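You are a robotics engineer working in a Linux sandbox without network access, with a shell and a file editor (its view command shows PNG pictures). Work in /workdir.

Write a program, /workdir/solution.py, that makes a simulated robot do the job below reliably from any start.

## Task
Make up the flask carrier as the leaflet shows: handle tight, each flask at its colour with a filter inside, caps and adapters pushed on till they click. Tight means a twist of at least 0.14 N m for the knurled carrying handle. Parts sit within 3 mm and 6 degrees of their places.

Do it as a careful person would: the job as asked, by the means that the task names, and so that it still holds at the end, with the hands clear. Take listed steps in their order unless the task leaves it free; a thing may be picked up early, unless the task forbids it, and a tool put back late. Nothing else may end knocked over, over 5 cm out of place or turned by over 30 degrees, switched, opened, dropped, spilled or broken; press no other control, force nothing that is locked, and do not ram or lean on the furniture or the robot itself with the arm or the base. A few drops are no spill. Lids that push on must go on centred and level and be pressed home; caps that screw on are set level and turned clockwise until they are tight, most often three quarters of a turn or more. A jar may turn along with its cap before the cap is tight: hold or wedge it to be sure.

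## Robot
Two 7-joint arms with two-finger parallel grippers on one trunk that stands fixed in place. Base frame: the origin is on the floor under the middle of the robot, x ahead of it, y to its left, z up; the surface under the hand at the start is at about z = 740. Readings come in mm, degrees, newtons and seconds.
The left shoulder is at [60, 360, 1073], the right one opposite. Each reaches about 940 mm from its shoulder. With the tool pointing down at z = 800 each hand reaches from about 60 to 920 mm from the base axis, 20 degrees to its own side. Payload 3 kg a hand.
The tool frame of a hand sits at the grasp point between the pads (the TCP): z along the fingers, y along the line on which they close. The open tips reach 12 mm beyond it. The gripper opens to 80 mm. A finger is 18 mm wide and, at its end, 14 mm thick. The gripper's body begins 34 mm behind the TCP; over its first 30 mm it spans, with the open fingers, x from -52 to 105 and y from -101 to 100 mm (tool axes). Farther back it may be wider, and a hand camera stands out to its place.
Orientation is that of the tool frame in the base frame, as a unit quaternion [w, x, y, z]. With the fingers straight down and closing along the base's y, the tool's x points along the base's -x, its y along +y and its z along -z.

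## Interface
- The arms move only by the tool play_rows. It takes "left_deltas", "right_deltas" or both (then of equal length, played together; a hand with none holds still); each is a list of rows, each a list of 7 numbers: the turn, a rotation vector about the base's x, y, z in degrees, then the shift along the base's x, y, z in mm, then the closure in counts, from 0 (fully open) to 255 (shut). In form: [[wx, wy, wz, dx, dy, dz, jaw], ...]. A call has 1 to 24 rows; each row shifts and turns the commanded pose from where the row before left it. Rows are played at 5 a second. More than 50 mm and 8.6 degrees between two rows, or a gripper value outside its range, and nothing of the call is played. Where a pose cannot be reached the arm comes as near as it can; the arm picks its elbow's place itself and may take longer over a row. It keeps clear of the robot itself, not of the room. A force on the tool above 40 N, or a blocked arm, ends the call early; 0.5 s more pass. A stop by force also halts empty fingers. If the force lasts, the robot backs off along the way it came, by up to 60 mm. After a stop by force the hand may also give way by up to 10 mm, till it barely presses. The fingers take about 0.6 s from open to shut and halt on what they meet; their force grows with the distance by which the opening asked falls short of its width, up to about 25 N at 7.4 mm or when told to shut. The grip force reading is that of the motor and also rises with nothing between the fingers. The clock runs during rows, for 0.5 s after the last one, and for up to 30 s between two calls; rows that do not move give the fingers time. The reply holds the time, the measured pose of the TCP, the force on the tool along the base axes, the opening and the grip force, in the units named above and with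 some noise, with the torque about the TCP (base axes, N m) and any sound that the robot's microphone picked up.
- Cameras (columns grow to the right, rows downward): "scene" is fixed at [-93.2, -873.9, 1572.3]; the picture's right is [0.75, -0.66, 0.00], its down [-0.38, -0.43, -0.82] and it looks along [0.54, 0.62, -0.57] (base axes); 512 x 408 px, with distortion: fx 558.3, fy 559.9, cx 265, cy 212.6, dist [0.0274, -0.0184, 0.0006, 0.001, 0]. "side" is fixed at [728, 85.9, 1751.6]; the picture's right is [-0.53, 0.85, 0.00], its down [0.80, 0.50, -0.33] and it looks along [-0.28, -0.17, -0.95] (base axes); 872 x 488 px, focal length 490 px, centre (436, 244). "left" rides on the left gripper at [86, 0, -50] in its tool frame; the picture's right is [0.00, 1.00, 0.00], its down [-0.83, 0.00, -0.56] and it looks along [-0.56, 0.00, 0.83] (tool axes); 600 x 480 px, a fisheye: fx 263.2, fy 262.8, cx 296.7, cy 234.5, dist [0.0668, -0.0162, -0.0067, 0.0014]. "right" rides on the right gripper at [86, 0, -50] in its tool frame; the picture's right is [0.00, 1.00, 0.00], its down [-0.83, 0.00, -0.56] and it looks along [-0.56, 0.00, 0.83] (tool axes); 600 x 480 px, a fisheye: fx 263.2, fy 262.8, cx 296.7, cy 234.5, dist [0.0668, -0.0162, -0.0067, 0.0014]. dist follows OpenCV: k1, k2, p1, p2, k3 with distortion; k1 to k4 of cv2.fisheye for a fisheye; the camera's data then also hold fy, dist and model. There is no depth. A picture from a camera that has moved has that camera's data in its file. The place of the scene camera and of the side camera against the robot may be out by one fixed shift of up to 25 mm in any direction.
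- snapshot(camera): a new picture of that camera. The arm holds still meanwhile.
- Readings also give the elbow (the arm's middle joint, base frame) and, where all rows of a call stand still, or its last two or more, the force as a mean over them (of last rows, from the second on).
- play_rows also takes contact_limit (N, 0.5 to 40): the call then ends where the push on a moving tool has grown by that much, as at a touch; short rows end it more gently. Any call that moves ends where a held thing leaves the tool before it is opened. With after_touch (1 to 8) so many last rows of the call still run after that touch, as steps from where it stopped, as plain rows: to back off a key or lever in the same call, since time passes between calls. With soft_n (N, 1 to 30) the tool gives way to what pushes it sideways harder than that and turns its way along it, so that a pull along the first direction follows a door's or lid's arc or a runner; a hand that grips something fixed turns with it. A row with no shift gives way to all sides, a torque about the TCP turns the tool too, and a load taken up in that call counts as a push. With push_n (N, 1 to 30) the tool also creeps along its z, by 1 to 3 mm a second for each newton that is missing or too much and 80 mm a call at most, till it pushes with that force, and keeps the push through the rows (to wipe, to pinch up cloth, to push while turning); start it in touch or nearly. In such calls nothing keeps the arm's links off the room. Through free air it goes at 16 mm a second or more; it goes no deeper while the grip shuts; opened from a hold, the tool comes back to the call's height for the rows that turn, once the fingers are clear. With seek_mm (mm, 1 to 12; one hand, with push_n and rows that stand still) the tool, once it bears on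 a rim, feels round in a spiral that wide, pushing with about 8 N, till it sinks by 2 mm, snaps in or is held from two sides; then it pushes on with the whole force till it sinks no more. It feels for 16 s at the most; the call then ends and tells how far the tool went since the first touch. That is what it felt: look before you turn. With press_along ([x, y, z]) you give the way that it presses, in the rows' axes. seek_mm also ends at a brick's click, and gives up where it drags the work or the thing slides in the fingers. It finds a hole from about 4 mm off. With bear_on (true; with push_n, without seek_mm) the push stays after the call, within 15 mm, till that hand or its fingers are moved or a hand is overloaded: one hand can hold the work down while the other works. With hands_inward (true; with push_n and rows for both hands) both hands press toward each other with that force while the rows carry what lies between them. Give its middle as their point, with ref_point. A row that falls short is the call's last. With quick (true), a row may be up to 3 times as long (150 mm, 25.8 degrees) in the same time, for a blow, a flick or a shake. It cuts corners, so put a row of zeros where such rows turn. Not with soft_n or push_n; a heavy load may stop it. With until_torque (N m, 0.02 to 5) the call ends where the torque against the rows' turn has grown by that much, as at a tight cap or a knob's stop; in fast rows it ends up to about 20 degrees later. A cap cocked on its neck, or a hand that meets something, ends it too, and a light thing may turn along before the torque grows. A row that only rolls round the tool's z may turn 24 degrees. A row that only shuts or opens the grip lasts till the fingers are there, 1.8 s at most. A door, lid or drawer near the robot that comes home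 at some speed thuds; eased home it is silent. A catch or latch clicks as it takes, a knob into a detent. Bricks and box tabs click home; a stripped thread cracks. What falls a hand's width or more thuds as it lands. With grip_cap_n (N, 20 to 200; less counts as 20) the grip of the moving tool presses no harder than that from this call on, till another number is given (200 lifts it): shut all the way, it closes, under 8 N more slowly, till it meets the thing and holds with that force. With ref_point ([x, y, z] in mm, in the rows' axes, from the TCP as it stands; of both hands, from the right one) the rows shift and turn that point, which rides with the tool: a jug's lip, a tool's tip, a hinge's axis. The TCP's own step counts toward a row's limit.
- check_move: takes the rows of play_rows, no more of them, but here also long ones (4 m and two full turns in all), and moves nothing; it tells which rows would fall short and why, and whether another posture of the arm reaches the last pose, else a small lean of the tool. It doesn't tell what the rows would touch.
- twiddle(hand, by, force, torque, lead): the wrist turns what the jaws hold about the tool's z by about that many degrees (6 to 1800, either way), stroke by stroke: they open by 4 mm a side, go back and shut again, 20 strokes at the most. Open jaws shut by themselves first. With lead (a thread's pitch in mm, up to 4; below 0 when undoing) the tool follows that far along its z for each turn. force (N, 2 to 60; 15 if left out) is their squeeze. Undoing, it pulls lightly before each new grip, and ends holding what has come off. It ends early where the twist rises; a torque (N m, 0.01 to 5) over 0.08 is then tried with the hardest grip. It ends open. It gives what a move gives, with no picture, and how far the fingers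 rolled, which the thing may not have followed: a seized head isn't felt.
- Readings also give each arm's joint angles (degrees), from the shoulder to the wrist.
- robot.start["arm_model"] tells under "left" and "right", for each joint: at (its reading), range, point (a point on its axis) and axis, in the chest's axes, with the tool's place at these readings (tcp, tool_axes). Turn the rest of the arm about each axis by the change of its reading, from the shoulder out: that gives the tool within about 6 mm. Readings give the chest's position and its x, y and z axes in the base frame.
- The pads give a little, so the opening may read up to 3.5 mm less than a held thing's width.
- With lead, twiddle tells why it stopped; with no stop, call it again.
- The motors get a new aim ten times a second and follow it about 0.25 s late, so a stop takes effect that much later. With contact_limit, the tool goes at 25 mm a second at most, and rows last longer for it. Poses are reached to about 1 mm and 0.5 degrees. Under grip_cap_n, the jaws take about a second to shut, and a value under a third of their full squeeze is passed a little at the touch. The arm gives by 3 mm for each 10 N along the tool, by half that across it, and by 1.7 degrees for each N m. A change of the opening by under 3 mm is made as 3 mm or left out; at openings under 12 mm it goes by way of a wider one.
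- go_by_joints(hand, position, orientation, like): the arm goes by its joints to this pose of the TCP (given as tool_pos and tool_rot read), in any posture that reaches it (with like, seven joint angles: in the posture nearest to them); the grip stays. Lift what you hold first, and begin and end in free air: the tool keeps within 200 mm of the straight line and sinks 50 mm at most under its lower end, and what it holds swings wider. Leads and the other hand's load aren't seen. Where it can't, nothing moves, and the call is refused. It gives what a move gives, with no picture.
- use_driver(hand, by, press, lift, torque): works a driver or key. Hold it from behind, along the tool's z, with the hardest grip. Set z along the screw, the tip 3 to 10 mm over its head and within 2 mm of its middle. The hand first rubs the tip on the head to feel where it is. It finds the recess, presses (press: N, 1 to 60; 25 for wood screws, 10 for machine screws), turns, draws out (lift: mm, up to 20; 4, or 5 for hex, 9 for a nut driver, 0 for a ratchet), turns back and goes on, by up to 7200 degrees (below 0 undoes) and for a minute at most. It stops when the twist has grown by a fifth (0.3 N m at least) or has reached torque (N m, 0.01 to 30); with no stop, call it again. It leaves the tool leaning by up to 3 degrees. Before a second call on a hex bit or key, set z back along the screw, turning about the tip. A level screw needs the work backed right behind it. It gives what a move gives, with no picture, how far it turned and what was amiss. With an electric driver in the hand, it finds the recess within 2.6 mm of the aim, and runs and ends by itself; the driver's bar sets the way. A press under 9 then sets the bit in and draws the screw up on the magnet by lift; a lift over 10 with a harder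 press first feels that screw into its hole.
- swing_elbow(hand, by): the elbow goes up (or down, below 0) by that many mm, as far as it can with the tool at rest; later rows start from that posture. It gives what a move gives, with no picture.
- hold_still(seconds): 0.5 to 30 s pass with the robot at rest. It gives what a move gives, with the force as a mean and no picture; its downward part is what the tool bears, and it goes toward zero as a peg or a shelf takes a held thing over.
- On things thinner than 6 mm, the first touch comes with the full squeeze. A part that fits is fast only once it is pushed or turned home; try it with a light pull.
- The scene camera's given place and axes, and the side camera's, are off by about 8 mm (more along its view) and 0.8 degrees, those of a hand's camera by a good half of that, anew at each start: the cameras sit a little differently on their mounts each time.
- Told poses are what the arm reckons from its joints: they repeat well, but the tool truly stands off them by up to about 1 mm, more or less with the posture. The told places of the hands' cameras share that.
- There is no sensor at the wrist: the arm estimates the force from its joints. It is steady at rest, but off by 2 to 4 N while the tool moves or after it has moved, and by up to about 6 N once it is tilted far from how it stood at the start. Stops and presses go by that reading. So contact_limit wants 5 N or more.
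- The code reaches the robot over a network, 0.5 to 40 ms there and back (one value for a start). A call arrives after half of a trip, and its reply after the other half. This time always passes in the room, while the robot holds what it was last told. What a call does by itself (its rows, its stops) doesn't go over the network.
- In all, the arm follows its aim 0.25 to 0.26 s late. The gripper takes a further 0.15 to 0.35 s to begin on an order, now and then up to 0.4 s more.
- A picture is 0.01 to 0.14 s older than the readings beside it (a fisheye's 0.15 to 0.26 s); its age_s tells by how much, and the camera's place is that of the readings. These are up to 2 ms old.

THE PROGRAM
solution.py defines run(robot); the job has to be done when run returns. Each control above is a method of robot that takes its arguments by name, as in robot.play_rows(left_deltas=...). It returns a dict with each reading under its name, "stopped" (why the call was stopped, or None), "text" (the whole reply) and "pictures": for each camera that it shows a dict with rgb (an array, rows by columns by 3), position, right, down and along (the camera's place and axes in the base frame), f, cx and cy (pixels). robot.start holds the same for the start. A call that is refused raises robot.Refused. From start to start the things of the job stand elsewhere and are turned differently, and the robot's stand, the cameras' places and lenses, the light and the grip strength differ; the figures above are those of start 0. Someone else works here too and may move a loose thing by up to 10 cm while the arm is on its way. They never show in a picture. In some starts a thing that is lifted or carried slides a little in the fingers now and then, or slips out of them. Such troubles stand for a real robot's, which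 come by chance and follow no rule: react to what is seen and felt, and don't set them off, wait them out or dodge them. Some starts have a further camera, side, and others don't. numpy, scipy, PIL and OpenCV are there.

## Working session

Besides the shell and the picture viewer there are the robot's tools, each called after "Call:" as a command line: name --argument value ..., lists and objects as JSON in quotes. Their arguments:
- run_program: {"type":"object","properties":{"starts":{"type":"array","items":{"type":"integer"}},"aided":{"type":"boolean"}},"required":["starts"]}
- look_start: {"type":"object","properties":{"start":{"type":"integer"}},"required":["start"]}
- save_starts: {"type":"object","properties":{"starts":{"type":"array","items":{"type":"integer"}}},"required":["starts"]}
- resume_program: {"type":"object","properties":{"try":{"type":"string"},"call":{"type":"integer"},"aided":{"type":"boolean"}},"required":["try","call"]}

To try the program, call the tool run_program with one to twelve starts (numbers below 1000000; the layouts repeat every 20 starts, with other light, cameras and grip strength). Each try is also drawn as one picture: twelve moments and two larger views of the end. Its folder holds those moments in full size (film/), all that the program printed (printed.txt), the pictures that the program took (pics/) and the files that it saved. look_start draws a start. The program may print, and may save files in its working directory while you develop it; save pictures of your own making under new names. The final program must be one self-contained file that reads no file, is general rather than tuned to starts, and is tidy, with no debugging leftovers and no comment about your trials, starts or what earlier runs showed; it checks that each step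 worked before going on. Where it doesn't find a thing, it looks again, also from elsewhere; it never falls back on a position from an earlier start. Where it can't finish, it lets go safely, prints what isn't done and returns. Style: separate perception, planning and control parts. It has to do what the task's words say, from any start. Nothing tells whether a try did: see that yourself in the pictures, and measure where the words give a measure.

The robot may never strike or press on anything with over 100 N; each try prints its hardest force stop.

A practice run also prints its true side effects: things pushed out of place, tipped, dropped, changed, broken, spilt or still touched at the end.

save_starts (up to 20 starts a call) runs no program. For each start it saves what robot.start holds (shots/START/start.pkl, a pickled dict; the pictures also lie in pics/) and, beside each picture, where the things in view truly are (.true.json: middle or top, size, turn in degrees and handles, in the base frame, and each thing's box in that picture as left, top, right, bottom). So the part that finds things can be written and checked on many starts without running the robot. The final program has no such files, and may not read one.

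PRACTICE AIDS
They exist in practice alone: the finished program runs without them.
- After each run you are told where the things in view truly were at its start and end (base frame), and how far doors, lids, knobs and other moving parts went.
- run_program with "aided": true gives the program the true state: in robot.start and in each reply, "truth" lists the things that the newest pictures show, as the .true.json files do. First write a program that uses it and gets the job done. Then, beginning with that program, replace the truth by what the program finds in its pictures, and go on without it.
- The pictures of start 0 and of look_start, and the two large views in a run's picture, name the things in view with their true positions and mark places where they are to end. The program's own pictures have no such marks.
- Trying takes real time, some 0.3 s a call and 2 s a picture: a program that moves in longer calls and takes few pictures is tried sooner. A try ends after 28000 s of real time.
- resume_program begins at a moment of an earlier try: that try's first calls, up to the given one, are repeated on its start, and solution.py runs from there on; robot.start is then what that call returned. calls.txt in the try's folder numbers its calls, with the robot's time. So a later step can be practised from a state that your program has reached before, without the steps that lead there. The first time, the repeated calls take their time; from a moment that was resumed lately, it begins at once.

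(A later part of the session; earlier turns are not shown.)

Call:
run_program --starts '[510,511,512,513,514,515,516,517,518,519]' --aided false

```text
start 510: the program ran to its end; ended at 1146 s after 814 calls; force stops 0; side effects: none; picture: runs/039_start510/film.png
truly, at the start (base frame, mm): flask carrier middle [463.0, 44.0, 758.0], turned 143.0 degrees; red-taped flask middle [647.0, 343.0, 793.0], turned -67.0 degrees; white filter insert middle [345.0, -169.0, 753.0], turned -90.0 degrees; blue-taped flask middle [486.0, 342.0, 799.0], turned -90.0 degrees; white filter insert middle [345.0, -241.0, 753.0], turned -90.0 degrees; yellow-taped flask middle [552.0, 258.0, 799.0], turned -90.0 degrees; white filter insert middle [336.0, -293.0, 750.0], turned 104.0 degrees; green-taped flask middle [486.0, 258.0, 799.0], turned -90.0 degrees; white filter insert middle [407.0, -190.0, 753.0], turned 1.0 degrees; knurled carrying handle middle [562.0, -205.0, 824.0], turned -90.0 degrees; brown rubber cap middle [348.0, 376.0, 769.0], turned -114.0 degrees; angled steel adapter middle [480.0, -163.0, 790.0], turned -90.0 degrees; brown rubber cap middle [301.0, 214.0, 766.0], turned 139.0 degrees; angled steel adapter middle [480.0, -247.0, 790.0], turned -90.0 degrees; brown rubber cap middle [422.0, 394.0, 767.0], turned 93.0 degrees; angled steel adapter middle [542.0, -163.0, 790.0], turned -90.0 degrees
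truly, at the end (base frame, mm): flask carrier middle [463.0, 44.0, 758.0], turned 142.0 degrees; red-taped flask middle [549.0, -22.0, 801.0], turned -150.0 degrees; white filter insert middle [426.0, 73.0, 854.0], turned -98.0 degrees; blue-taped flask middle [501.0, 14.0, 801.0], turned -127.0 degrees; white filter insert middle [549.0, -22.0, 854.0], turned -99.0 degrees; yellow-taped flask middle [426.0, 73.0, 801.0], turned -143.0 degrees; white filter insert middle [378.0, 109.0, 854.0], turned 157.0 degrees; green-taped flask middle [378.0, 110.0, 801.0], turned -112.0 degrees; white filter insert middle [501.0, 14.0, 854.0], turned 114.0 degrees; knurled carrying handle middle [463.0, 44.0, 834.0], turned -67.0 degrees; brown rubber cap middle [378.0, 110.0, 863.0], turned -152.0 degrees; angled steel adapter middle [367.0, 95.0, 911.0], turned 143.0 degrees; brown rubber cap middle [501.0, 14.0, 863.0], turned 162.0 degrees; angled steel adapter middle [415.0, 59.0, 911.0], turned 142.0 degrees; brown rubber cap middle [426.0, 73.0, 863.0], turned 56.0 degrees; angled steel adapter middle [490.0, 0.0, 911.0], turned 143.0 degrees
filter at yellow: no clear way for the left hand
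cap at green: no clear way for the left hand
The carrier is made up.

start 511: the program ran to its end; ended at 1519 s after 997 calls; force stops 0; side effects: none; picture: runs/039_start511/film.png
truly, at the start (base frame, mm): flask carrier middle [548.0, -69.0, 758.0], turned 143.0 degrees; red-taped flask middle [740.0, 194.0, 793.0], turned 127.0 degrees; white filter insert middle [442.0, -331.0, 753.0], turned -90.0 degrees; blue-taped flask middle [586.0, 192.0, 799.0], turned -90.0 degrees; white filter insert middle [441.0, -403.0, 753.0], turned -90.0 degrees; yellow-taped flask middle [652.0, 108.0, 799.0], turned -90.0 degrees; white filter insert middle [502.0, -332.0, 753.0], turned -90.0 degrees; green-taped flask middle [586.0, 108.0, 799.0], turned -90.0 degrees; white filter insert middle [513.0, -421.0, 753.0], turned -104.0 degrees; knurled carrying handle middle [659.0, -369.0, 824.0], turned -90.0 degrees; brown rubber cap middle [448.0, 192.0, 769.0], turned -90.0 degrees; angled steel adapter middle [637.0, -242.0, 749.0], turned 136.0 degrees; brown rubber cap middle [417.0, 97.0, 769.0], turned -167.0 degrees; angled steel adapter middle [577.0, -410.0, 790.0], turned -90.0 degrees; brown rubber cap middle [516.0, 192.0, 769.0], turned -90.0 degrees; angled steel adapter middle [682.0, -284.0, 749.0], turned 70.0 degrees
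truly, at the end (base frame, mm): flask carrier middle [548.0, -69.0, 758.0], turned 143.0 degrees; red-taped flask middle [634.0, -135.0, 801.0], turned 76.0 degrees; white filter insert middle [635.0, -135.0, 854.0], turned -83.0 degrees; blue-taped flask middle [587.0, -99.0, 801.0], turned -40.0 degrees; white filter insert middle [463.0, -4.0, 854.0], turned -77.0 degrees; yellow-taped flask middle [510.0, -40.0, 801.0], turned -95.0 degrees; white filter insert middle [587.0, -99.0, 854.0], turned 23.0 degrees; green-taped flask middle [463.0, -4.0, 801.0], turned -96.0 degrees; white filter insert middle [510.0, -39.0, 854.0], turned -110.0 degrees; knurled carrying handle middle [548.0, -69.0, 834.0], turned -51.0 degrees; brown rubber cap middle [587.0, -99.0, 863.0], turned -52.0 degrees; angled steel adapter middle [452.0, -19.0, 911.0], turned 144.0 degrees; brown rubber cap middle [510.0, -40.0, 863.0], turned -173.0 degrees; angled steel adapter middle [499.0, -54.0, 911.0], turned 141.0 degrees; brown rubber cap middle [634.0, -135.0, 863.0], turned -112.0 degrees; angled steel adapter middle [575.0, -113.0, 911.0], turned 141.0 degrees
filter at green: it is no longer where it was seen
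adapter at yellow: the part slipped out of the hand
adapter at yellow: it has shifted in the hand
The carrier is made up.

start 512: the program ran to its end; ended at 1190 s after 870 calls; force stops 0; side effects: none; picture: runs/039_start512/film.png
truly, at the start (base frame, mm): flask carrier middle [652.0, 40.0, 758.0], turned -88.0 degrees; red-taped flask middle [752.0, 321.0, 799.0], turned -92.0 degrees; white filter insert middle [545.0, -169.0, 753.0], turned -90.0 degrees; blue-taped flask middle [686.0, 324.0, 799.0], turned -92.0 degrees; white filter insert middle [545.0, -240.0, 753.0], turned -90.0 degrees; yellow-taped flask middle [748.0, 237.0, 799.0], turned -92.0 degrees; white filter insert middle [552.0, -289.0, 751.0], turned -109.0 degrees; green-taped flask middle [682.0, 240.0, 799.0], turned -92.0 degrees; white filter insert middle [609.0, -142.0, 753.0], turned -103.0 degrees; knurled carrying handle middle [762.0, -205.0, 824.0], turned -90.0 degrees; brown rubber cap middle [548.0, 329.0, 769.0], turned -92.0 degrees; angled steel adapter middle [680.0, -163.0, 790.0], turned -90.0 degrees; brown rubber cap middle [499.0, 233.0, 767.0], turned 119.0 degrees; angled steel adapter middle [680.0, -247.0, 790.0], turned -90.0 degrees; brown rubber cap middle [616.0, 327.0, 769.0], turned -92.0 degrees; angled steel adapter middle [742.0, -163.0, 790.0], turned -90.0 degrees
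truly, at the end (base frame, mm): flask carrier middle [652.0, 40.0, 758.0], turned -88.0 degrees; red-taped flask middle [649.0, 148.0, 801.0], turned -135.0 degrees; white filter insert middle [649.0, 148.0, 854.0], turned -73.0 degrees; blue-taped flask middle [652.0, 88.0, 801.0], turned -135.0 degrees; yellow-taped flask middle [654.0, -8.0, 801.0], turned -31.0 degrees; green-taped flask middle [656.0, -68.0, 801.0], turned -105.0 degrees; white filter insert middle [655.0, -8.0, 854.0], turned -57.0 degrees; knurled carrying handle middle [652.0, 40.0, 834.0], turned -73.0 degrees; brown rubber cap middle [649.0, 148.0, 863.0], turned -121.0 degrees; angled steel adapter middle [674.0, -68.0, 910.0], turned -89.0 degrees; brown rubber cap middle [654.0, -8.0, 863.0], turned 152.0 degrees; angled steel adapter middle [667.0, 148.0, 911.0], turned -89.0 degrees; brown rubber cap middle [652.0, 88.0, 863.0], turned -135.0 degrees; angled steel adapter middle [672.0, -8.0, 911.0], turned -88.0 degrees; brown rubber cap middle [656.0, -68.0, 863.0], turned -106.0 degrees; angled steel adapter middle [670.0, 88.0, 911.0], turned -89.0 degrees
filter at yellow: it is no longer where it was seen
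The carrier is made up.

start 513: the program ran to its end; ended at 1262 s after 857 calls; force stops 0; side effects: none; picture: runs/039_start513/film.png
truly, at the start (base frame, mm): flask carrier middle [595.0, -89.0, 758.0], turned 0.0 degrees; red-taped flask middle [798.0, 279.0, 793.0], turned 139.0 degrees; white filter insert middle [495.0, -269.0, 753.0], turned -90.0 degrees; blue-taped flask middle [650.0, 233.0, 799.0], turned -89.0 degrees; white filter insert middle [495.0, -341.0, 753.0], turned -90.0 degrees; yellow-taped flask middle [717.0, 149.0, 799.0], turned -89.0 degrees; white filter insert middle [587.0, -218.0, 750.0], turned -41.0 degrees; green-taped flask middle [651.0, 149.0, 799.0], turned -89.0 degrees; white filter insert middle [555.0, -341.0, 753.0], turned -90.0 degrees; knurled carrying handle middle [712.0, -305.0, 824.0], turned -90.0 degrees; brown rubber cap middle [512.0, 231.0, 769.0], turned -89.0 degrees; angled steel adapter middle [630.0, -263.0, 790.0], turned -90.0 degrees; brown rubber cap middle [499.0, 159.0, 769.0], turned 85.0 degrees; angled steel adapter middle [630.0, -347.0, 790.0], turned -90.0 degrees; brown rubber cap middle [580.0, 232.0, 769.0], turned -89.0 degrees; angled steel adapter middle [732.0, -239.0, 749.0], turned 37.0 degrees
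truly, at the end (base frame, mm): flask carrier middle [595.0, -89.0, 758.0], turned 0.0 degrees; red-taped flask middle [488.0, -90.0, 801.0], turned 94.0 degrees; white filter insert middle [548.0, -89.0, 854.0], turned -74.0 degrees; blue-taped flask middle [548.0, -89.0, 801.0], turned -119.0 degrees; white filter insert middle [488.0, -90.0, 854.0], turned -61.0 degrees; yellow-taped flask middle [644.0, -88.0, 801.0], turned 33.0 degrees; white filter insert middle [704.0, -89.0, 854.0], turned -81.0 degrees; green-taped flask middle [704.0, -89.0, 801.0], turned 16.0 degrees; white filter insert middle [644.0, -88.0, 854.0], turned 63.0 degrees; knurled carrying handle middle [595.0, -89.0, 834.0], turned -60.0 degrees; brown rubber cap middle [548.0, -89.0, 863.0], turned -104.0 degrees; angled steel adapter middle [548.0, -71.0, 911.0], turned 1.0 degrees; brown rubber cap middle [488.0, -90.0, 863.0], turned 72.0 degrees; angled steel adapter middle [488.0, -72.0, 911.0], turned -1.0 degrees; brown rubber cap middle [704.0, -89.0, 863.0], turned -120.0 degrees; angled steel adapter middle [644.0, -70.0, 911.0], turned -1.0 degrees
adapter at yellow: it is turned by -4 degrees
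adapter at green: it has shifted in the hand
The carrier is made up.

start 514: the program ran to its end; ended at 1291 s after 886 calls; force stops 0; side effects: none; picture: runs/039_start514/film.png
truly, at the start (base frame, mm): flask carrier middle [570.0, 10.0, 758.0], turned -160.0 degrees; red-taped flask middle [774.0, 224.0, 793.0], turned -58.0 degrees; white filter insert middle [495.0, -269.0, 753.0], turned -90.0 degrees; blue-taped flask middle [636.0, 242.0, 799.0], turned -90.0 degrees; white filter insert middle [495.0, -341.0, 753.0], turned -90.0 degrees; yellow-taped flask middle [702.0, 158.0, 799.0], turned -90.0 degrees; white filter insert middle [555.0, -269.0, 753.0], turned -90.0 degrees; green-taped flask middle [636.0, 158.0, 799.0], turned -90.0 degrees; white filter insert middle [555.0, -341.0, 753.0], turned -90.0 degrees; knurled carrying handle middle [712.0, -305.0, 824.0], turned -90.0 degrees; brown rubber cap middle [498.0, 242.0, 769.0], turned -90.0 degrees; angled steel adapter middle [630.0, -263.0, 790.0], turned -90.0 degrees; brown rubber cap middle [498.0, 158.0, 769.0], turned -90.0 degrees; angled steel adapter middle [630.0, -347.0, 790.0], turned -90.0 degrees; brown rubber cap middle [566.0, 242.0, 769.0], turned -90.0 degrees; angled steel adapter middle [740.0, -261.0, 749.0], turned 21.0 degrees
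truly, at the end (base frame, mm): flask carrier middle [570.0, 10.0, 758.0], turned -160.0 degrees; red-taped flask middle [672.0, 47.0, 801.0], turned -68.0 degrees; white filter insert middle [672.0, 47.0, 854.0], turned -54.0 degrees; blue-taped flask middle [616.0, 27.0, 801.0], turned -85.0 degrees; white filter insert middle [469.0, -28.0, 854.0], turned -55.0 degrees; yellow-taped flask middle [525.0, -6.0, 801.0], turned -56.0 degrees; green-taped flask middle [468.0, -28.0, 801.0], turned -85.0 degrees; white filter insert middle [615.0, 26.0, 854.0], turned 80.0 degrees; knurled carrying handle middle [570.0, 10.0, 834.0], turned -55.0 degrees; brown rubber cap middle [672.0, 47.0, 863.0], turned -100.0 degrees; angled steel adapter middle [622.0, 10.0, 911.0], turned -158.0 degrees; brown rubber cap middle [525.0, -6.0, 863.0], turned -100.0 degrees; angled steel adapter middle [531.0, -23.0, 911.0], turned -162.0 degrees; brown rubber cap middle [616.0, 27.0, 863.0], turned 170.0 degrees; angled steel adapter middle [474.0, -45.0, 911.0], turned -162.0 degrees; brown rubber cap middle [468.0, -28.0, 863.0], turned -114.0 degrees
adapter at blue: it has shifted in the hand
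The carrier is made up.

start 515: the program ran to its end; ended at 1590 s after 1023 calls; force stops 0; side effects: none; picture: runs/039_start515/film.png
truly, at the start (base frame, mm): flask carrier middle [662.0, -62.0, 758.0], turned 171.0 degrees; red-taped flask middle [766.0, 202.0, 799.0], turned -88.0 degrees; white filter insert middle [528.0, -324.0, 753.0], turned -87.0 degrees; blue-taped flask middle [700.0, 200.0, 799.0], turned -88.0 degrees; white filter insert middle [531.0, -395.0, 753.0], turned -87.0 degrees; yellow-taped flask middle [769.0, 118.0, 799.0], turned -88.0 degrees; white filter insert middle [667.0, -437.0, 751.0], turned -101.0 degrees; green-taped flask middle [703.0, 116.0, 799.0], turned -88.0 degrees; white filter insert middle [591.0, -392.0, 753.0], turned -87.0 degrees; knurled carrying handle middle [746.0, -348.0, 824.0], turned -87.0 degrees; brown rubber cap middle [562.0, 196.0, 769.0], turned -88.0 degrees; angled steel adapter middle [662.0, -310.0, 790.0], turned -87.0 degrees; brown rubber cap middle [553.0, 95.0, 769.0], turned -112.0 degrees; angled steel adapter middle [667.0, -394.0, 790.0], turned -87.0 degrees; brown rubber cap middle [630.0, 198.0, 769.0], turned -88.0 degrees; angled steel adapter middle [738.0, -226.0, 749.0], turned 68.0 degrees
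truly, at the end (base frame, mm): flask carrier middle [662.0, -62.0, 758.0], turned 171.0 degrees; red-taped flask middle [770.0, -78.0, 801.0], turned -112.0 degrees; white filter insert middle [770.0, -77.0, 854.0], turned -67.0 degrees; blue-taped flask middle [710.0, -69.0, 801.0], turned -8.0 degrees; white filter insert middle [615.0, -54.0, 854.0], turned -81.0 degrees; yellow-taped flask middle [615.0, -54.0, 801.0], turned -83.0 degrees; white filter insert middle [555.0, -46.0, 854.0], turned -3.0 degrees; green-taped flask middle [556.0, -46.0, 801.0], turned -111.0 degrees; white filter insert middle [710.0, -69.0, 854.0], turned 56.0 degrees; knurled carrying handle middle [662.0, -62.0, 834.0], turned -54.0 degrees; brown rubber cap middle [556.0, -46.0, 863.0], turned -111.0 degrees; angled steel adapter middle [708.0, -87.0, 911.0], turned 173.0 degrees; brown rubber cap middle [710.0, -69.0, 863.0], turned -31.0 degrees; angled steel adapter middle [613.0, -72.0, 911.0], turned 172.0 degrees; brown rubber cap middle [615.0, -54.0, 863.0], turned -98.0 degrees; angled steel adapter middle [553.0, -63.0, 911.0], turned 171.0 degrees
adapter at blue: it has shifted in the hand
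The carrier is made up.

start 516: the program ran to its end; ended at 1307 s after 922 calls; force stops 1, the hardest at 40 N; side effects: none; picture: runs/039_start516/film.png
truly, at the start (base frame, mm): flask carrier middle [581.0, -36.0, 758.0], turned 90.0 degrees; red-taped flask middle [702.0, 242.0, 799.0], turned -90.0 degrees; white filter insert middle [495.0, -269.0, 753.0], turned -90.0 degrees; blue-taped flask middle [636.0, 242.0, 799.0], turned -90.0 degrees; white filter insert middle [495.0, -341.0, 753.0], turned -90.0 degrees; yellow-taped flask middle [702.0, 158.0, 799.0], turned -90.0 degrees; white filter insert middle [564.0, -313.0, 753.0], turned -64.0 degrees; green-taped flask middle [636.0, 158.0, 799.0], turned -90.0 degrees; white filter insert middle [631.0, -392.0, 750.0], turned 92.0 degrees; knurled carrying handle middle [712.0, -305.0, 824.0], turned -90.0 degrees; brown rubber cap middle [498.0, 242.0, 769.0], turned -90.0 degrees; angled steel adapter middle [608.0, -222.0, 753.0], turned 105.0 degrees; brown rubber cap middle [479.0, 134.0, 769.0], turned 161.0 degrees; angled steel adapter middle [630.0, -347.0, 790.0], turned -90.0 degrees; brown rubber cap middle [566.0, 242.0, 769.0], turned -90.0 degrees; angled steel adapter middle [711.0, -239.0, 752.0], turned 46.0 degrees
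truly, at the end (base frame, mm): flask carrier middle [581.0, -36.0, 758.0], turned 90.0 degrees; red-taped flask middle [582.0, -143.0, 801.0], turned -119.0 degrees; white filter insert middle [582.0, 13.0, 854.0], turned -90.0 degrees; blue-taped flask middle [582.0, -85.0, 801.0], turned -165.0 degrees; white filter insert middle [582.0, -144.0, 854.0], turned -44.0 degrees; yellow-taped flask middle [582.0, 12.0, 801.0], turned -135.0 degrees; white filter insert middle [582.0, -84.0, 854.0], turned -6.0 degrees; green-taped flask middle [582.0, 72.0, 801.0], turned -135.0 degrees; white filter insert middle [582.0, 72.0, 854.0], turned 64.0 degrees; knurled carrying handle middle [581.0, -36.0, 834.0], turned -59.0 degrees; brown rubber cap middle [582.0, -143.0, 863.0], turned -120.0 degrees; angled steel adapter middle [564.0, 72.0, 911.0], turned 91.0 degrees; brown rubber cap middle [582.0, -85.0, 863.0], turned -169.0 degrees; angled steel adapter middle [564.0, -85.0, 911.0], turned 93.0 degrees; brown rubber cap middle [582.0, 12.0, 863.0], turned -149.0 degrees; angled steel adapter middle [564.0, 13.0, 911.0], turned 87.0 degrees
adapter at blue: it has shifted in the hand
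The carrier is made up.

start 517: the program ran to its end; ended at 2311 s after 1160 calls; force stops 1, the hardest at 40 N; side effects: fl board b tipped; fl board b on the floor; fl tube2 is still touched; picture: runs/039_start517/film.png
truly, at the start (base frame, mm): flask carrier middle [673.0, 59.0, 758.0], turned -116.0 degrees; red-taped flask middle [838.0, 387.0, 793.0], turned -21.0 degrees; white filter insert middle [529.0, -183.0, 753.0], turned -86.0 degrees; blue-taped flask middle [686.0, 342.0, 799.0], turned -90.0 degrees; white filter insert middle [534.0, -254.0, 753.0], turned -86.0 degrees; yellow-taped flask middle [752.0, 258.0, 799.0], turned -90.0 degrees; white filter insert middle [596.0, -151.0, 753.0], turned -112.0 degrees; green-taped flask middle [686.0, 258.0, 799.0], turned -90.0 degrees; white filter insert middle [607.0, -294.0, 752.0], turned -84.0 degrees; knurled carrying handle middle [748.0, -203.0, 824.0], turned -86.0 degrees; brown rubber cap middle [547.0, 392.0, 767.0], turned 27.0 degrees; angled steel adapter middle [669.0, -126.0, 753.0], turned 106.0 degrees; brown rubber cap middle [548.0, 258.0, 769.0], turned -90.0 degrees; angled steel adapter middle [669.0, -251.0, 790.0], turned -86.0 degrees; brown rubber cap middle [616.0, 342.0, 769.0], turned -90.0 degrees; angled steel adapter middle [725.0, -163.0, 790.0], turned -86.0 degrees
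truly, at the end (base frame, mm): flask carrier middle [682.0, 62.0, 758.0], turned -114.0 degrees; red-taped flask middle [726.0, 160.0, 801.0], turned 0.0 degrees; white filter insert middle [726.0, 160.0, 854.0], turned -21.0 degrees; blue-taped flask middle [703.0, 105.0, 801.0], turned -159.0 degrees; white filter insert middle [703.0, 105.0, 854.0], turned -110.0 degrees; yellow-taped flask middle [663.0, 17.0, 801.0], turned -58.0 degrees; white filter insert middle [662.0, 18.0, 854.0], turned -95.0 degrees; green-taped flask middle [638.0, -37.0, 801.0], turned -39.0 degrees; white filter insert middle [638.0, -37.0, 854.0], turned -139.0 degrees; knurled carrying handle middle [682.0, 62.0, 834.0], turned -69.0 degrees; brown rubber cap middle [638.0, -37.0, 863.0], turned -43.0 degrees; angled steel adapter middle [679.0, 9.0, 910.0], turned -117.0 degrees; brown rubber cap middle [726.0, 160.0, 863.0], turned -68.0 degrees; angled steel adapter middle [719.0, 97.0, 911.0], turned -118.0 degrees; brown rubber cap middle [703.0, 105.0, 863.0], turned -176.0 degrees; angled steel adapter middle [100.0, 73.0, 149.0], turned 31.0 degrees
adapter at blue: the right arm did not get there: it fell short
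adapter at blue: it has shifted in the hand
adapter at blue: the part slipped out of the hand
adapter at blue: the carrier had to be sought anew
adapter at green: it is no longer where it was seen
adapter at green: no way to take it was found
adapter at green: no way to take it was found
adapter at green: no way to take it was found
adapter at green: no way to take it was found
adapter at green: no way to take it was found
adapter at green: no way to take it was found
adapter at green: no way to take it was found
adapter at green: no way to take it was found
adapter at green: no way to take it was found
adapter at green: it is no longer where it was seen
adapter at green: no way to take it was found
adapter at green: no way to take it was found
adapter at green: no way to take it was found
adapter at green: no way to take it was found
adapter at green: no way to take it was found
Stopping: the adapter at green could not be put in place
Not done: adapter at green

start 518: the program ran to its end; ended at 1214 s after 852 calls; force stops 0; side effects: none; picture: runs/039_start518/film.png
truly, at the start (base frame, mm): flask carrier middle [582.0, -5.0, 758.0], turned 111.0 degrees; red-taped flask middle [795.0, 263.0, 793.0], turned 104.0 degrees; white filter insert middle [495.0, -219.0, 753.0], turned -90.0 degrees; blue-taped flask middle [636.0, 292.0, 799.0], turned -90.0 degrees; white filter insert middle [495.0, -291.0, 753.0], turned -90.0 degrees; yellow-taped flask middle [702.0, 208.0, 799.0], turned -90.0 degrees; white filter insert middle [508.0, -339.0, 751.0], turned -174.0 degrees; green-taped flask middle [636.0, 208.0, 799.0], turned -90.0 degrees; white filter insert middle [632.0, -365.0, 747.0], turned -168.0 degrees; knurled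 carrying handle middle [712.0, -255.0, 824.0], turned -90.0 degrees; brown rubber cap middle [498.0, 292.0, 769.0], turned -90.0 degrees; angled steel adapter middle [630.0, -213.0, 790.0], turned -90.0 degrees; brown rubber cap middle [467.0, 215.0, 769.0], turned -72.0 degrees; angled steel adapter middle [630.0, -297.0, 790.0], turned -90.0 degrees; brown rubber cap middle [566.0, 292.0, 769.0], turned -90.0 degrees; angled steel adapter middle [692.0, -213.0, 790.0], turned -90.0 degrees
truly, at the end (base frame, mm): flask carrier middle [582.0, -4.0, 758.0], turned 110.0 degrees; red-taped flask middle [620.0, -105.0, 801.0], turned 80.0 degrees; white filter insert middle [620.0, -105.0, 854.0], turned -39.0 degrees; blue-taped flask middle [599.0, -49.0, 801.0], turned -159.0 degrees; white filter insert middle [599.0, -49.0, 854.0], turned 20.0 degrees; yellow-taped flask middle [565.0, 41.0, 801.0], turned -130.0 degrees; white filter insert middle [565.0, 41.0, 854.0], turned -152.0 degrees; green-taped flask middle [545.0, 97.0, 801.0], turned -115.0 degrees; white filter insert middle [545.0, 98.0, 854.0], turned -147.0 degrees; knurled carrying handle middle [582.0, -4.0, 834.0], turned -69.0 degrees; brown rubber cap middle [565.0, 41.0, 863.0], turned -130.0 degrees; angled steel adapter middle [603.0, -111.0, 911.0], turned 110.0 degrees; brown rubber cap middle [620.0, -105.0, 863.0], turned -96.0 degrees; angled steel adapter middle [528.0, 91.0, 911.0], turned 109.0 degrees; brown rubber cap middle [545.0, 97.0, 863.0], turned -115.0 degrees; angled steel adapter middle [582.0, -56.0, 911.0], turned 112.0 degrees
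filter at green: it is no longer where it was seen
The carrier is made up.

start 519: the program ran to its end; ended at 1439 s after 969 calls; force stops 0; side effects: none; picture: runs/039_start519/film.png
truly, at the start (base frame, mm): flask carrier middle [602.0, 4.0, 758.0], turned 164.0 degrees; red-taped flask middle [799.0, 293.0, 793.0], turned -25.0 degrees; white filter insert middle [495.0, -229.0, 753.0], turned -86.0 degrees; blue-taped flask middle [636.0, 292.0, 799.0], turned -90.0 degrees; white filter insert middle [500.0, -300.0, 753.0], turned -86.0 degrees; yellow-taped flask middle [702.0, 208.0, 799.0], turned -90.0 degrees; white filter insert middle [554.0, -224.0, 753.0], turned -86.0 degrees; green-taped flask middle [636.0, 208.0, 799.0], turned -90.0 degrees; white filter insert middle [552.0, -289.0, 753.0], turned -81.0 degrees; knurled carrying handle middle [714.0, -249.0, 824.0], turned -86.0 degrees; brown rubber cap middle [498.0, 292.0, 769.0], turned -90.0 degrees; angled steel adapter middle [629.0, -213.0, 790.0], turned -86.0 degrees; brown rubber cap middle [498.0, 208.0, 769.0], turned -90.0 degrees; angled steel adapter middle [635.0, -296.0, 790.0], turned -86.0 degrees; brown rubber cap middle [566.0, 292.0, 769.0], turned -90.0 degrees; angled steel adapter middle [718.0, -187.0, 749.0], turned -126.0 degrees
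truly, at the end (base frame, mm): flask carrier middle [602.0, 4.0, 758.0], turned 164.0 degrees; red-taped flask middle [706.0, -27.0, 801.0], turned -72.0 degrees; white filter insert middle [707.0, -27.0, 854.0], turned -73.0 degrees; blue-taped flask middle [649.0, -10.0, 801.0], turned -76.0 degrees; white filter insert middle [557.0, 17.0, 854.0], turned -71.0 degrees; yellow-taped flask middle [557.0, 18.0, 801.0], turned -106.0 degrees; white filter insert middle [649.0, -10.0, 854.0], turned 30.0 degrees; green-taped flask middle [499.0, 34.0, 801.0], turned -107.0 degrees; white filter insert middle [499.0, 35.0, 854.0], turned -52.0 degrees; knurled carrying handle middle [602.0, 4.0, 834.0], turned -61.0 degrees; brown rubber cap middle [557.0, 18.0, 863.0], turned -106.0 degrees; angled steel adapter middle [494.0, 17.0, 911.0], turned 163.0 degrees; brown rubber cap middle [706.0, -27.0, 863.0], turned -106.0 degrees; angled steel adapter middle [643.0, -27.0, 911.0], turned 162.0 degrees; brown rubber cap middle [499.0, 34.0, 863.0], turned -107.0 degrees; angled steel adapter middle [552.0, 0.0, 911.0], turned 166.0 degrees
adapter at blue: it has shifted in the hand
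adapter at red: the hand touched 4 mm early
The carrier is made up.
```

View /workdir/runs/039_start517/film.png

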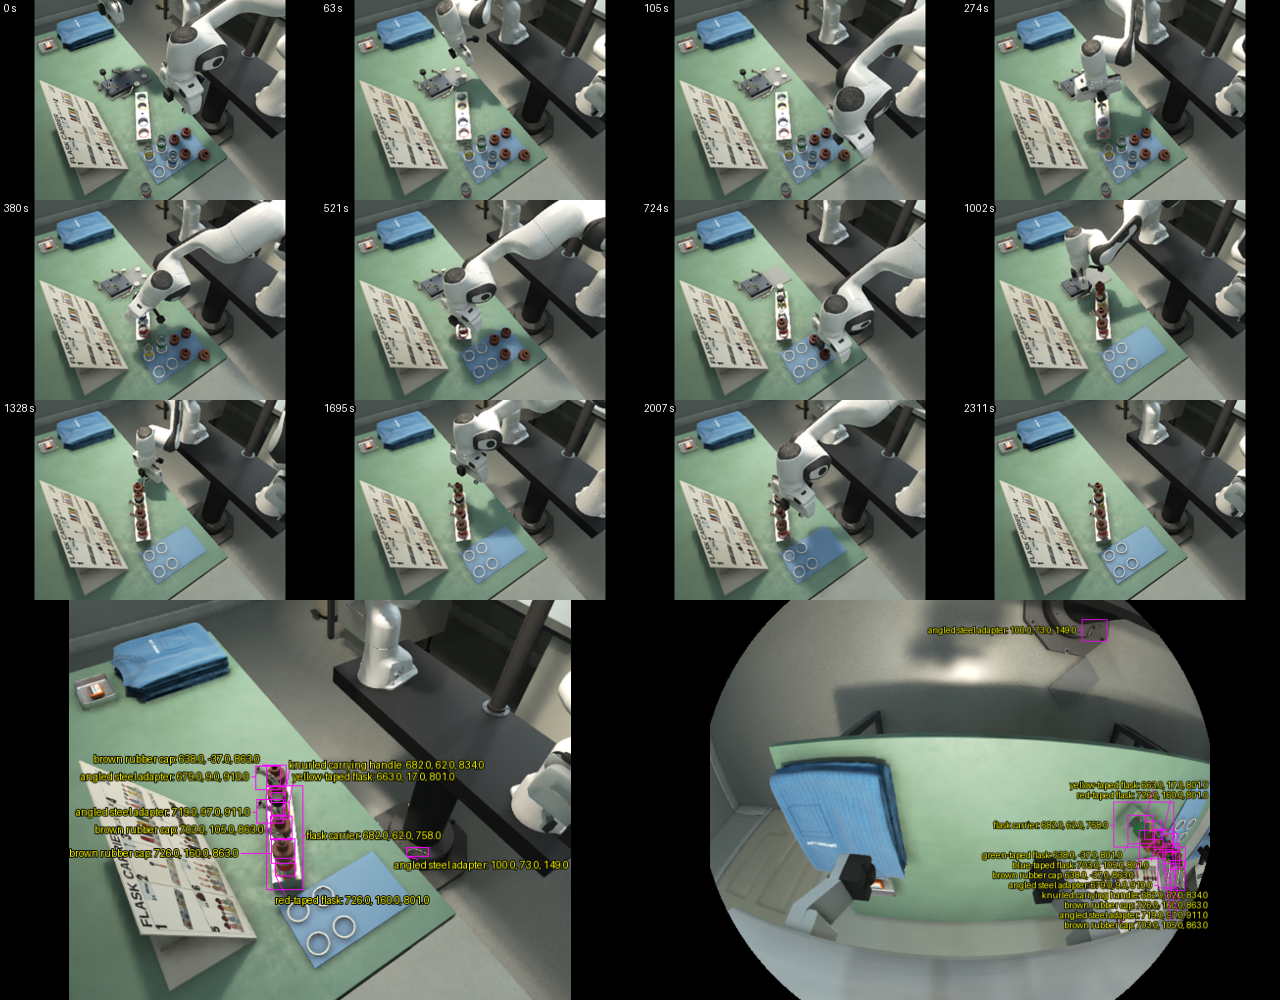

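```bash
cd /workdir; cp solution.py final_039.py; cp -r src src_bak_0130; ls runs/039_start517 runs/039_start517/film; cat runs/039_start517/printed.txt | head -40; awk 'NR>780' runs/039_start517/calls.txt | awk '{printf "%s ", $0; if (NR%6==0) print ""}' | cut -c1-200 | head -80; sed -n 60,175p src/z_debug.py
```

```text
runs/039_start517:
calls.txt
film
film.png
pics
printed.txt
solution.py

runs/039_start517/film:
00_0s.png
01_63s.png
02_105s.png
03_274s.png
04_380s.png
05_521s.png
06_724s.png
07_1002s.png
08_1328s.png
09_1695s.png
10_2007s.png
11_2311s.png
adapter at blue: the right arm did not get there: it fell short
adapter at blue: it has shifted in the hand
adapter at blue: the part slipped out of the hand
adapter at blue: the carrier had to be sought anew
adapter at green: it is no longer where it was seen
adapter at green: no way to take it was found
adapter at green: no way to take it was found
adapter at green: no way to take it was found
adapter at green: no way to take it was found
adapter at green: no way to take it was found
adapter at green: no way to take it was found
adapter at green: no way to take it was found
adapter at green: no way to take it was found
adapter at green: no way to take it was found
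adapter at green: it is no longer where it was seen
adapter at green: no way to take it was found
adapter at green: no way to take it was found
adapter at green: no way to take it was found
adapter at green: no way to take it was found
adapter at green: no way to take it was found
Stopping: the adapter at green could not be put in place
Not done: adapter at green
781 1212.5 s check_move 782 1216.6 s play_rows 783 1216.8 s check_move 784 1222.3 s play_rows 785 1223.8 s play_rows 786 1223.8 s snapshot 
787 1225.5 s play_rows 788 1225.5 s check_move 789 1227.5 s play_rows 790 1227.5 s snapshot 791 1232.0 s check_move 792 1237.3 s play_rows 
793 1238.2 s play_rows 794 1238.3 s check_move 795 1242.4 s play_rows 796 1243.7 s play_rows 797 1243.8 s snapshot 798 1243.8 s snapshot 
799 1245.3 s play_rows 800 1245.3 s snapshot 801 1245.4 s snapshot 802 1247.1 s play_rows 803 1247.2 s check_move 804 1251.4 s play_rows 
805 1251.5 s check_move 806 1256.9 s play_rows 807 1258.0 s play_rows 808 1258.0 s snapshot 809 1260.4 s play_rows 810 1260.4 s snapshot 
811 1261.8 s play_rows 812 1262.7 s play_rows 813 1263.8 s play_rows 814 1264.9 s play_rows 815 1266.0 s play_rows 816 1267.1 s play_rows 
817 1268.3 s play_rows 818 1269.4 s play_rows 819 1270.5 s play_rows 820 1271.6 s play_rows 821 1272.7 s play_rows 822 1273.8 s play_rows 
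823 1275.0 s play_rows 824 1276.1 s play_rows 825 1277.2 s play_rows 826 1278.3 s play_rows 827 1279.4 s play_rows 828 1280.5 s play_rows 
829 1281.6 s play_rows 830 1282.8 s play_rows 831 1283.9 s play_rows 832 1285.0 s play_rows 833 1286.1 s play_rows 834 1287.2 s play_rows 
835 1289.1 s play_rows 836 1290.7 s play_rows 837 1291.8 s play_rows 838 1291.8 s snapshot 839 1292.2 s check_move 840 1294.9 s play_rows 
841 1294.9 s snapshot 842 1295.0 s check_move 843 1296.3 s play_rows 844 1296.3 s snapshot 845 1302.3 s check_move 846 1306.0 s play_rows 
847 1306.0 s snapshot 848 1306.2 s check_move 849 1307.7 s play_rows 850 1307.7 s snapshot 851 1314.1 s check_move 852 1315.4 s play_rows 
853 1315.4 s snapshot 854 1317.5 s play_rows 855 1318.8 s play_rows 856 1319.8 s play_rows 857 1320.7 s play_rows 858 1321.6 s play_rows 
859 1323.6 s play_rows 860 1324.5 s play_rows 861 1326.0 s play_rows 862 1328.0 s play_rows 863 1328.0 s snapshot 864 1328.4 s check_move 
865 1333.7 s play_rows 866 1333.8 s check_move 867 1339.1 s play_rows 868 1339.8 s play_rows 869 1341.3 s play_rows 870 1341.3 s snapshot 
871 1341.4 s snapshot 872 1342.9 s play_rows 873 1342.9 s snapshot 874 1343.0 s snapshot 875 1344.1 s play_rows 876 1345.4 s play_rows 
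877 1346.3 s play_rows 878 1348.3 s play_rows 879 1349.2 s play_rows 880 1350.8 s play_rows 881 1352.3 s play_rows 882 1353.8 s play_rows 
883 1353.8 s snapshot 884 1353.8 s snapshot 885 1355.6 s play_rows 886 1355.7 s check_move 887 1359.8 s play_rows 888 1360.0 s check_move 
889 1364.5 s play_rows 890 1364.5 s snapshot 891 1367.0 s play_rows 892 1367.0 s snapshot 893 1368.3 s play_rows 894 1369.2 s play_rows 
895 1370.2 s play_rows 896 1371.1 s play_rows 897 1372.2 s play_rows 898 1373.3 s play_rows 899 1374.4 s play_rows 900 1375.5 s play_rows 
901 1376.7 s play_rows 902 1377.8 s play_rows 903 1378.9 s play_rows 904 1380.0 s play_rows 905 1381.1 s play_rows 906 1382.2 s play_rows 
907 1383.3 s play_rows 908 1384.5 s play_rows 909 1385.6 s play_rows 910 1386.7 s play_rows 911 1387.8 s play_rows 912 1388.9 s play_rows 
913 1390.0 s play_rows 914 1391.1 s play_rows 915 1392.3 s play_rows 916 1394.2 s play_rows 917 1395.7 s play_rows 918 1396.8 s play_rows 
919 1396.8 s snapshot 920 1397.2 s check_move 921 1399.9 s play_rows 922 1399.9 s snapshot 923 1400.0 s check_move 924 1402.0 s play_rows 
925 1402.0 s snapshot 926 1403.4 s check_move 927 1407.1 s play_rows 928 1407.3 s check_move 929 1411.8 s play_rows 930 1411.8 s snapshot 
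931 1412.2 s check_move 932 1414.9 s play_rows 933 1414.9 s snapshot 934 1415.1 s check_move 935 1419.4 s play_rows 936 1419.4 s snapshot 
937 1419.5 s check_move 938 1423.4 s play_rows 939 1423.4 s snapshot 940 1453.5 s check_move 941 1455.0 s play_rows 942 1455.0 s snapshot 
943 1455.2 s check_move 944 1460.5 s play_rows 945 1462.4 s play_rows 946 1462.4 s snapshot 947 1462.7 s check_move 948 1468.0 s play_rows 
949 1468.0 s snapshot 950 1498.0 s check_move 951 1503.1 s play_rows 952 1503.1 s snapshot 953 1503.3 s check_move 954 1506.8 s play_rows 
955 1506.8 s snapshot 956 1536.8 s check_move 957 1541.5 s play_rows 958 1541.7 s check_move 959 1545.8 s play_rows 960 1545.8 s snapshot 
961 1546.0 s check_move 962 1550.5 s play_rows 963 1550.5 s snapshot 964 1550.8 s check_move 965 1554.7 s play_rows 966 1554.7 s snapshot 
967 1584.7 s check_move 968 1586.4 s play_rows 969 1586.4 s snapshot 970 1586.6 s check_move 971 1591.0 s play_rows 972 1591.1 s snapshot 
973 1591.2 s check_move 974 1593.9 s play_rows 975 1593.9 s snapshot 976 1619.5 s check_move 977 1622.2 s play_rows 978 1622.2 s snapshot 
979 1622.4 s check_move 980 1625.9 s play_rows 981 1625.9 s snapshot 982 1626.0 s check_move 983 1629.4 s play_rows 984 1629.4 s snapshot 
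985 1657.4 s check_move 986 1659.8 s play_rows 987 1659.8 s snapshot 988 1659.9 s check_move 989 1662.8 s play_rows 990 1662.8 s snapshot 
991 1663.0 s check_move 992 1664.9 s play_rows 993 1664.9 s snapshot 994 1694.9 s check_move 995 1696.9 s play_rows 996 1696.9 s snapshot 
997 1697.0 s check_move 998 1698.3 s play_rows 999 1698.4 s snapshot 1000 1715.2 s check_move 1001 1718.5 s play_rows 1002 1718.5 s snapshot 
1003 1718.8 s check_move 1004 1723.3 s play_rows 1005 1723.3 s snapshot 1006 1723.5 s check_move 1007 1726.8 s play_rows 1008 1726.8 s snapshot 
1009 1756.8 s check_move 1010 1760.7 s play_rows 1011 1760.9 s check_move 1012 1764.4 s play_rows 1013 1764.4 s snapshot 1014 1764.6 s check_move 
1015 1767.3 s play_rows 1016 1767.3 s snapshot 1017 1786.3 s check_move 1018 1789.6 s play_rows 1019 1789.6 s snapshot 1020 1789.8 s check_move 
1021 1795.1 s play_rows 1022 1797.0 s play_rows 1023 1797.0 s snapshot 1024 1797.3 s check_move 1025 1802.6 s play_rows 1026 1802.6 s snapshot 
1027 1832.6 s check_move 1028 1836.3 s play_rows 1029 1836.5 s check_move 1030 1840.8 s play_rows 1031 1840.8 s snapshot 1032 1841.0 s check_move 
1033 1846.3 s play_rows 1034 1847.1 s play_rows 1035 1847.1 s snapshot 1036 1847.3 s check_move 1037 1852.7 s play_rows 1038 1853.8 s play_rows 
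1039 1853.8 s snapshot 1040 1876.7 s check_move 1041 1880.6 s play_rows 1042 1880.6 s snapshot 1043 1880.7 s check_move 1044 1882.6 s play_rows 
1045 1882.6 s snapshot 1046 1898.9 s check_move 1047 1901.8 s play_rows 1048 1901.8 s snapshot 1049 1901.9 s check_move 1050 1904.8 s play_rows 
1051 1904.8 s snapshot 1052 1905.0 s check_move 1053 1908.9 s play_rows 1054 1908.9 s snapshot 1055 1938.9 s check_move 1056 1942.8 s play_rows 
1057 1942.8 s snapshot 1058 1943.1 s check_move 1059 1948.4 s play_rows 1060 1949.3 s play_rows 1061 1949.3 s snapshot 1062 1966.2 s check_move 
1063 1968.3 s play_rows 1064 1968.3 s snapshot 1065 1968.5 s check_move 1066 1973.6 s play_rows 1067 1973.6 s snapshot 1068 1973.8 s check_move 
1069 1977.1 s play_rows 1070 1977.1 s snapshot 1071 2007.1 s check_move 1072 2011.0 s play_rows 1073 2011.0 s snapshot 1074 2011.2 s check_move 
1075 2013.1 s play_rows 1076 2013.1 s snapshot 1077 2013.5 s check_move 1078 2016.8 s play_rows 1079 2016.9 s check_move 1080 2021.0 s play_rows 
1081 2021.0 s snapshot 1082 2021.4 s check_move 1083 2023.5 s play_rows 1084 2023.5 s snapshot 1085 2023.7 s check_move 1086 2026.6 s play_rows 
1087 2026.6 s snapshot 1088 2026.7 s check_move 1089 2030.6 s play_rows 1090 2030.6 s snapshot 1091 2041.9 s check_move 1092 2045.8 s play_rows 
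1093 2045.9 s snapshot 1094 2046.0 s check_move 1095 2049.9 s play_rows 1096 2049.9 s snapshot 1097 2062.7 s check_move 1098 2065.4 s play_rows 
1099 2065.5 s snapshot 1100 2065.6 s check_move 1101 2066.9 s play_rows 1102 2066.9 s snapshot 1103 2071.9 s check_move 1104 2074.6 s play_rows 
1105 2074.7 s snapshot 1106 2074.8 s check_move 1107 2078.7 s play_rows 1108 2078.7 s snapshot 1109 2102.1 s check_move 1110 2106.0 s play_rows 
1111 2106.0 s snapshot 1112 2106.1 s check_move 1113 2110.1 s play_rows 1114 2110.1 s snapshot 1115 2123.8 s check_move 1116 2126.5 s play_rows 
1117 2126.5 s snapshot 1118 2126.9 s check_move 1119 2129.2 s play_rows 1120 2129.2 s snapshot 1121 2129.3 s check_move 1122 2133.3 s play_rows 
1123 2133.3 s snapshot 1124 2152.3 s check_move 1125 2155.8 s play_rows 1126 2156.0 s check_move 1127 2159.7 s play_rows 1128 2159.7 s snapshot 
1129 2159.9 s check_move 1130 2165.1 s play_rows 1131 2165.1 s snapshot 1132 2165.3 s check_move 1133 2169.2 s play_rows 1134 2169.2 s snapshot 
1135 2199.2 s check_move 1136 2203.1 s play_rows 1137 2203.1 s snapshot 1138 2203.3 s check_move 1139 2204.6 s play_rows 1140 2204.6 s snapshot 
1141 2225.5 s check_move 1142 2230.2 s play_rows 1143 2230.4 s check_move 1144 2235.1 s play_rows 1145 2235.1 s snapshot 1146 2235.3 s check_move 
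1147 2240.6 s play_rows 1148 2241.9 s play_rows 1149 2241.9 s snapshot 1150 2242.2 s check_move 1151 2247.5 s play_rows 1152 2247.5 s snapshot 
1153 2277.5 s check_move 1154 2282.6 s play_rows 1155 2282.6 s snapshot 1156 2282.8 s check_move 1157 2286.3 s play_rows 1158 2286.3 s snapshot 
1159 2306.4 s check_move 1160 2311.1 s play_rows 
        return f
def _say(*a): print(f"   #{_G['spy'].base + len(_G['spy'].log)} t{_G['spy'].t:.0f}", *a)
_OUT = []
def print(*a):
    line = ' '.join(map(str, a)); _OUT.append(line)
    if _G.get('offline'): sys.stdout.write(line + '\n')
    elif not line.startswith(' ') and not line.endswith(': done'): sys.stdout.write(line[-400:] + '\n')
def _watch(s):
    known = _G.setdefault('known', {}); job = _G.get('job')
    for t in s.truth:
        c = np.array(t['centre']); ps = known.setdefault(t['name'], [])
        hands = [a for a in job.arms.values() if np.linalg.norm(a.pose[:3, 3] - c) < 75 and a.part] if job else []
        if hands and hands[0].part and _true(hands[0].part) is t and np.linalg.norm(hands[0].part.middle - c) < 30:
            a = hands[0]; _say(f"   in hand: true {np.round(apply(inverse(a.pose), c), 1)} tilt {t['tilt']} believed {np.round(apply(a.held, a.part.shape.middle), 1)} w {a.opening}")
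        elif not any(np.linalg.norm(c - p) < 3.5 for p in ps):
            if s.log: _say('   NEW POS', t['name'], c, 'yaw', t['yaw'], 'tilt', t['tilt'])
            ps.append(c)
_KEY = {'handle': 'handle', 'filter': 'filter', 'cap': 'rubber cap', 'adapter': 'adapter'}
def _true(thing):
    n = thing.kind.name if thing.kind else 'carrier'
    key = _KEY.get(n, n.replace(' flask', '-taped'))
    ts = [t for t in _G['spy'].truth if key in t['name']]
    return min(ts, key=lambda t: np.linalg.norm(np.array(t['centre']) - thing.middle)) if ts else None
def _err(thing):
    t = _true(thing); s = f"at {np.round(thing.middle, 1)} tilt {thing.tilt:.1f}"
    if t and np.linalg.norm(thing.middle - t['centre']) < 40: s += f" | err {np.round(thing.middle - t['centre'], 1)} true tilt {t.get('tilt')}"
    return s
def _wrap(cls, name, after=None, before=None):
    old = getattr(cls, name)
    def new(self, *a, **k):
        if before: before(self, *a, **k)
        t = time.process_time(); r = old(self, *a, **k)
        if after: after(self, r, time.process_time() - t, *a, **k)
        return r
    setattr(cls, name, new)
def _save():
    s = _G['spy']
    if not _G.get('offline'): open('debug.txt', 'w').write('\n'.join(_OUT) + '\n')
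    if not _G.get('offline'): pickle.dump(dict(start=_strip(s.start), log=s.log, states=s.states, base=s.base, start_rgb={h: s.start['pictures'][h]['rgb'] for h in SIDES}), open('log.pkl', 'wb'))
def _before_attempt(job, kind, colour):
    _G['job'] = job; s = _G['spy']; s.states.append((s.base + len(s.log), step_name(kind, colour), _state(job))); _say(f"== state {len(s.states) - 1}: {step_name(kind, colour)}")
def _after_survey(job, r, dt):
    if ONLY == 0: _before_attempt(job, HANDLE_KIND, None)
    _G['spy'].truth = _G['spy'].start.get('truth', [])
    _say(f"survey cpu {dt:.0f}", {s: np.round(a.camera.mount[:3, 3], 1).tolist() for s, a in job.arms.items()}, 'fixtures', [t and np.round(t.middle).tolist() for t in (job.scene.tray, job.scene.mat, job.scene.leaflet)])
    for t in [job.scene.carrier] + job.scene.loose: print('      ', t.kind.name if t.kind else 'carrier', 'hole' * t.in_hole, _err(t))
def _g(p): return f"{p.side} tilt {p.grip.tilt} pt {np.round(p.grip.point)} depth {p.grip.depth} open {p.opening} yaw {heading(-p.tool[:3, 0]):.0f} lean {angle_between(p.tool[:3, 2], -Z):.0f} cost {p.cost:.1f}"
def _hook():
    _wrap(Job, 'attempt', before=_before_attempt)
    _wrap(Job, 'survey', _after_survey)
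    _wrap(Job, 'choose', lambda j, r, dt, *a: _say(f"choose {dt:.1f}s {_g(r[1])}"))
    _wrap(Job, 'show', lambda j, r, dt, *a: _say(f"show {r and _g(r)}"))
    _wrap(Job, 'set_down', lambda j, r, dt, *a, **k: _say(f"set_down {r} {dt:.1f}s", r and _err(j.scene.loose[-1])))
    _wrap(Job, 'hand_over', lambda j, r, dt, *a: _say(f"hand_over {r} {dt:.1f}s"))
    _wrap(Arm, 'slide', lambda a, r, dt, t, st: _say(f"slid {np.round(r)} of {np.sum(st, axis=0)}"))
    _wrap(Scene, 'confirm', lambda sc, r, dt, th, vs: _say(f"confirm {r} q {quality(th.shape, th.pose, vs, sc.things(th)):.2f}", _err(th)))
    _wrap(Scene, 'confirm_held', lambda sc, r, dt, th, g, *v: _say(f"held q {r:.2f} moved {np.round(apply(inverse(v[0].tool), th.middle) - apply(inverse(v[0].tool), _G['m']), 1)}", _err(th)), lambda sc, th, *v: _G.update(m=th.middle))
    _wrap(Scene, 'confirm_seated', lambda sc, r, dt, th, vs: _say(f"seated {th.kind.name} {r:.1f} q {quality(th.shape, th.pose, vs, sc.things(th)):.2f} dz {th.pose[2, 3] - TABLE_Z - th.kind.seat:.1f}", _yaw(sc, th), _err(th)))
    _wrap(Scene, 'confirm_support', lambda sc, r, dt, th, v, h: _say(f"support {th.kind.name} q {quality(th.shape, th.pose, [v], sc.things(th) + [h]):.2f}", _err(th)))
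    _wrap(Scene, 'discover', lambda sc, r, dt, k, v, c, n, *a: _say(f"discover {k.name} {len(sc.loose_of(k))}/{n} {dt:.0f}s") if len(sc.loose_of(k)) < n or _G['spy'].states else None)
    _wrap(Scene, 'confirm_carrier', lambda sc, r, dt, v, h=(): _say(f"carrier {r} q {quality(CARRIER, sc.carrier.pose, [v], sc.things(sc.carrier) + list(h)):.2f} yaw {heading(sc.carrier.pose[:3, 0]):.1f}", _err(sc.carrier)))
    _wrap(Arm, 'take', lambda a, r, dt, p, g: _say(f"took w {a.opening} F {a.reading('finger_force')} {_g(g)}") or (EXTRA and a.look()))
    _wrap(Arm, 'twist_felt', lambda a, r, dt, *k: _say('twist', np.round(r, 2).tolist()))
    _wrap(Arm, 'feel', lambda a, r, dt, *d: _G.setdefault('feel', []).append('P' * (len(d) > 1) + f"{a.pose[2, 3]:.1f}:{r:.0f}" + '*' * bool(a.link.readings.get('heard'))))
    _wrap(Arm, 'lower', lambda a, r, dt, *k: _say('lower', np.round(r[0], 1), r[1], ' '.join(_G.pop('feel')), 'F', a.reading('mean force').round(1)))
    if UNWIND:
        old_survey = Job.survey
        def survey(job):
            old_survey(job); a = job.arms['left']; job.go(a, pose((520, 200, 1000), turn(Z, -150) @ DOWN)); a.unwind(shifted(PARKED['left'], 50 * Z))
        Job.survey = survey
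    if OFFSET:
        old = Job.line_up
        def line_up(job, arm, *a):
            d = old(job, arm, *a); arm.move(shifted(arm.pose, np.array(OFFSET))); return d
        Job.line_up = line_up
def _yaw(sc, th):
    t = _true(th)
    return f"yaw {wrap(heading(th.pose[:3, 0]) - heading(sc.carrier.pose[:3, 0])):.1f} true {t and wrap(t['yaw'] - heading(sc.carrier.pose[:3, 0])):.1f}" if th.kind is ADAPTER_KIND and t else ''
_run = run
def run(robot):
    np.set_printoptions(suppress=True, precision=1)
    start = robot.start
    if RESUME:
        old = pickle.load(open(f'/workdir/runs/{RESUME[0]}/log.pkl', 'rb')); n, name, blob = old['states'][RESUME[1]]
        start = {**old['start'], **start, 'arm_model': old['start']['arm_model'], 'pictures': {h: dict(old['start']['pictures'][h], rgb=old['start_rgb'][h]) for h in SIDES}}
        last = [r for _, _, r in old['log'][:n - old['base']] if isinstance(r, dict) and 'left_tool_pos' in r]
        if last and 'left_tool_pos' not in robot.start: start.update({k: v for k, v in last[-1].items() if k != 'pictures'})
    spy = _G['spy'] = _Spy(robot, start)
    _watch(spy)
    if RESUME:
        spy.base = n; Job.survey = lambda job: _restore(job, blob)
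    do = Job.do_step
    def do_step(job, kind, colour):
        if (kind, colour) in job.done: return
        _G['n'] = _G.get('n', 0) + 1
        if ONLY is not None and _G['n'] > ONLY: raise Setback('enough')
        do(job, kind, colour)
    Job.do_step = do_step
    mk = Job.make_up
    def make_up(job):
        try: mk(job)
        except Setback: raise
        except Exception:
            print('CRASH' + traceback.format_exc()); raise
    Job.make_up = make_up
    _hook(); t = time.process_time()
    try: _run(spy)
    except Exception:
        if _G.get('offline'): raise
        print(traceback.format_exc())
    _say(f"end cpu {time.process_time() - t:.0f}"); _save()
```

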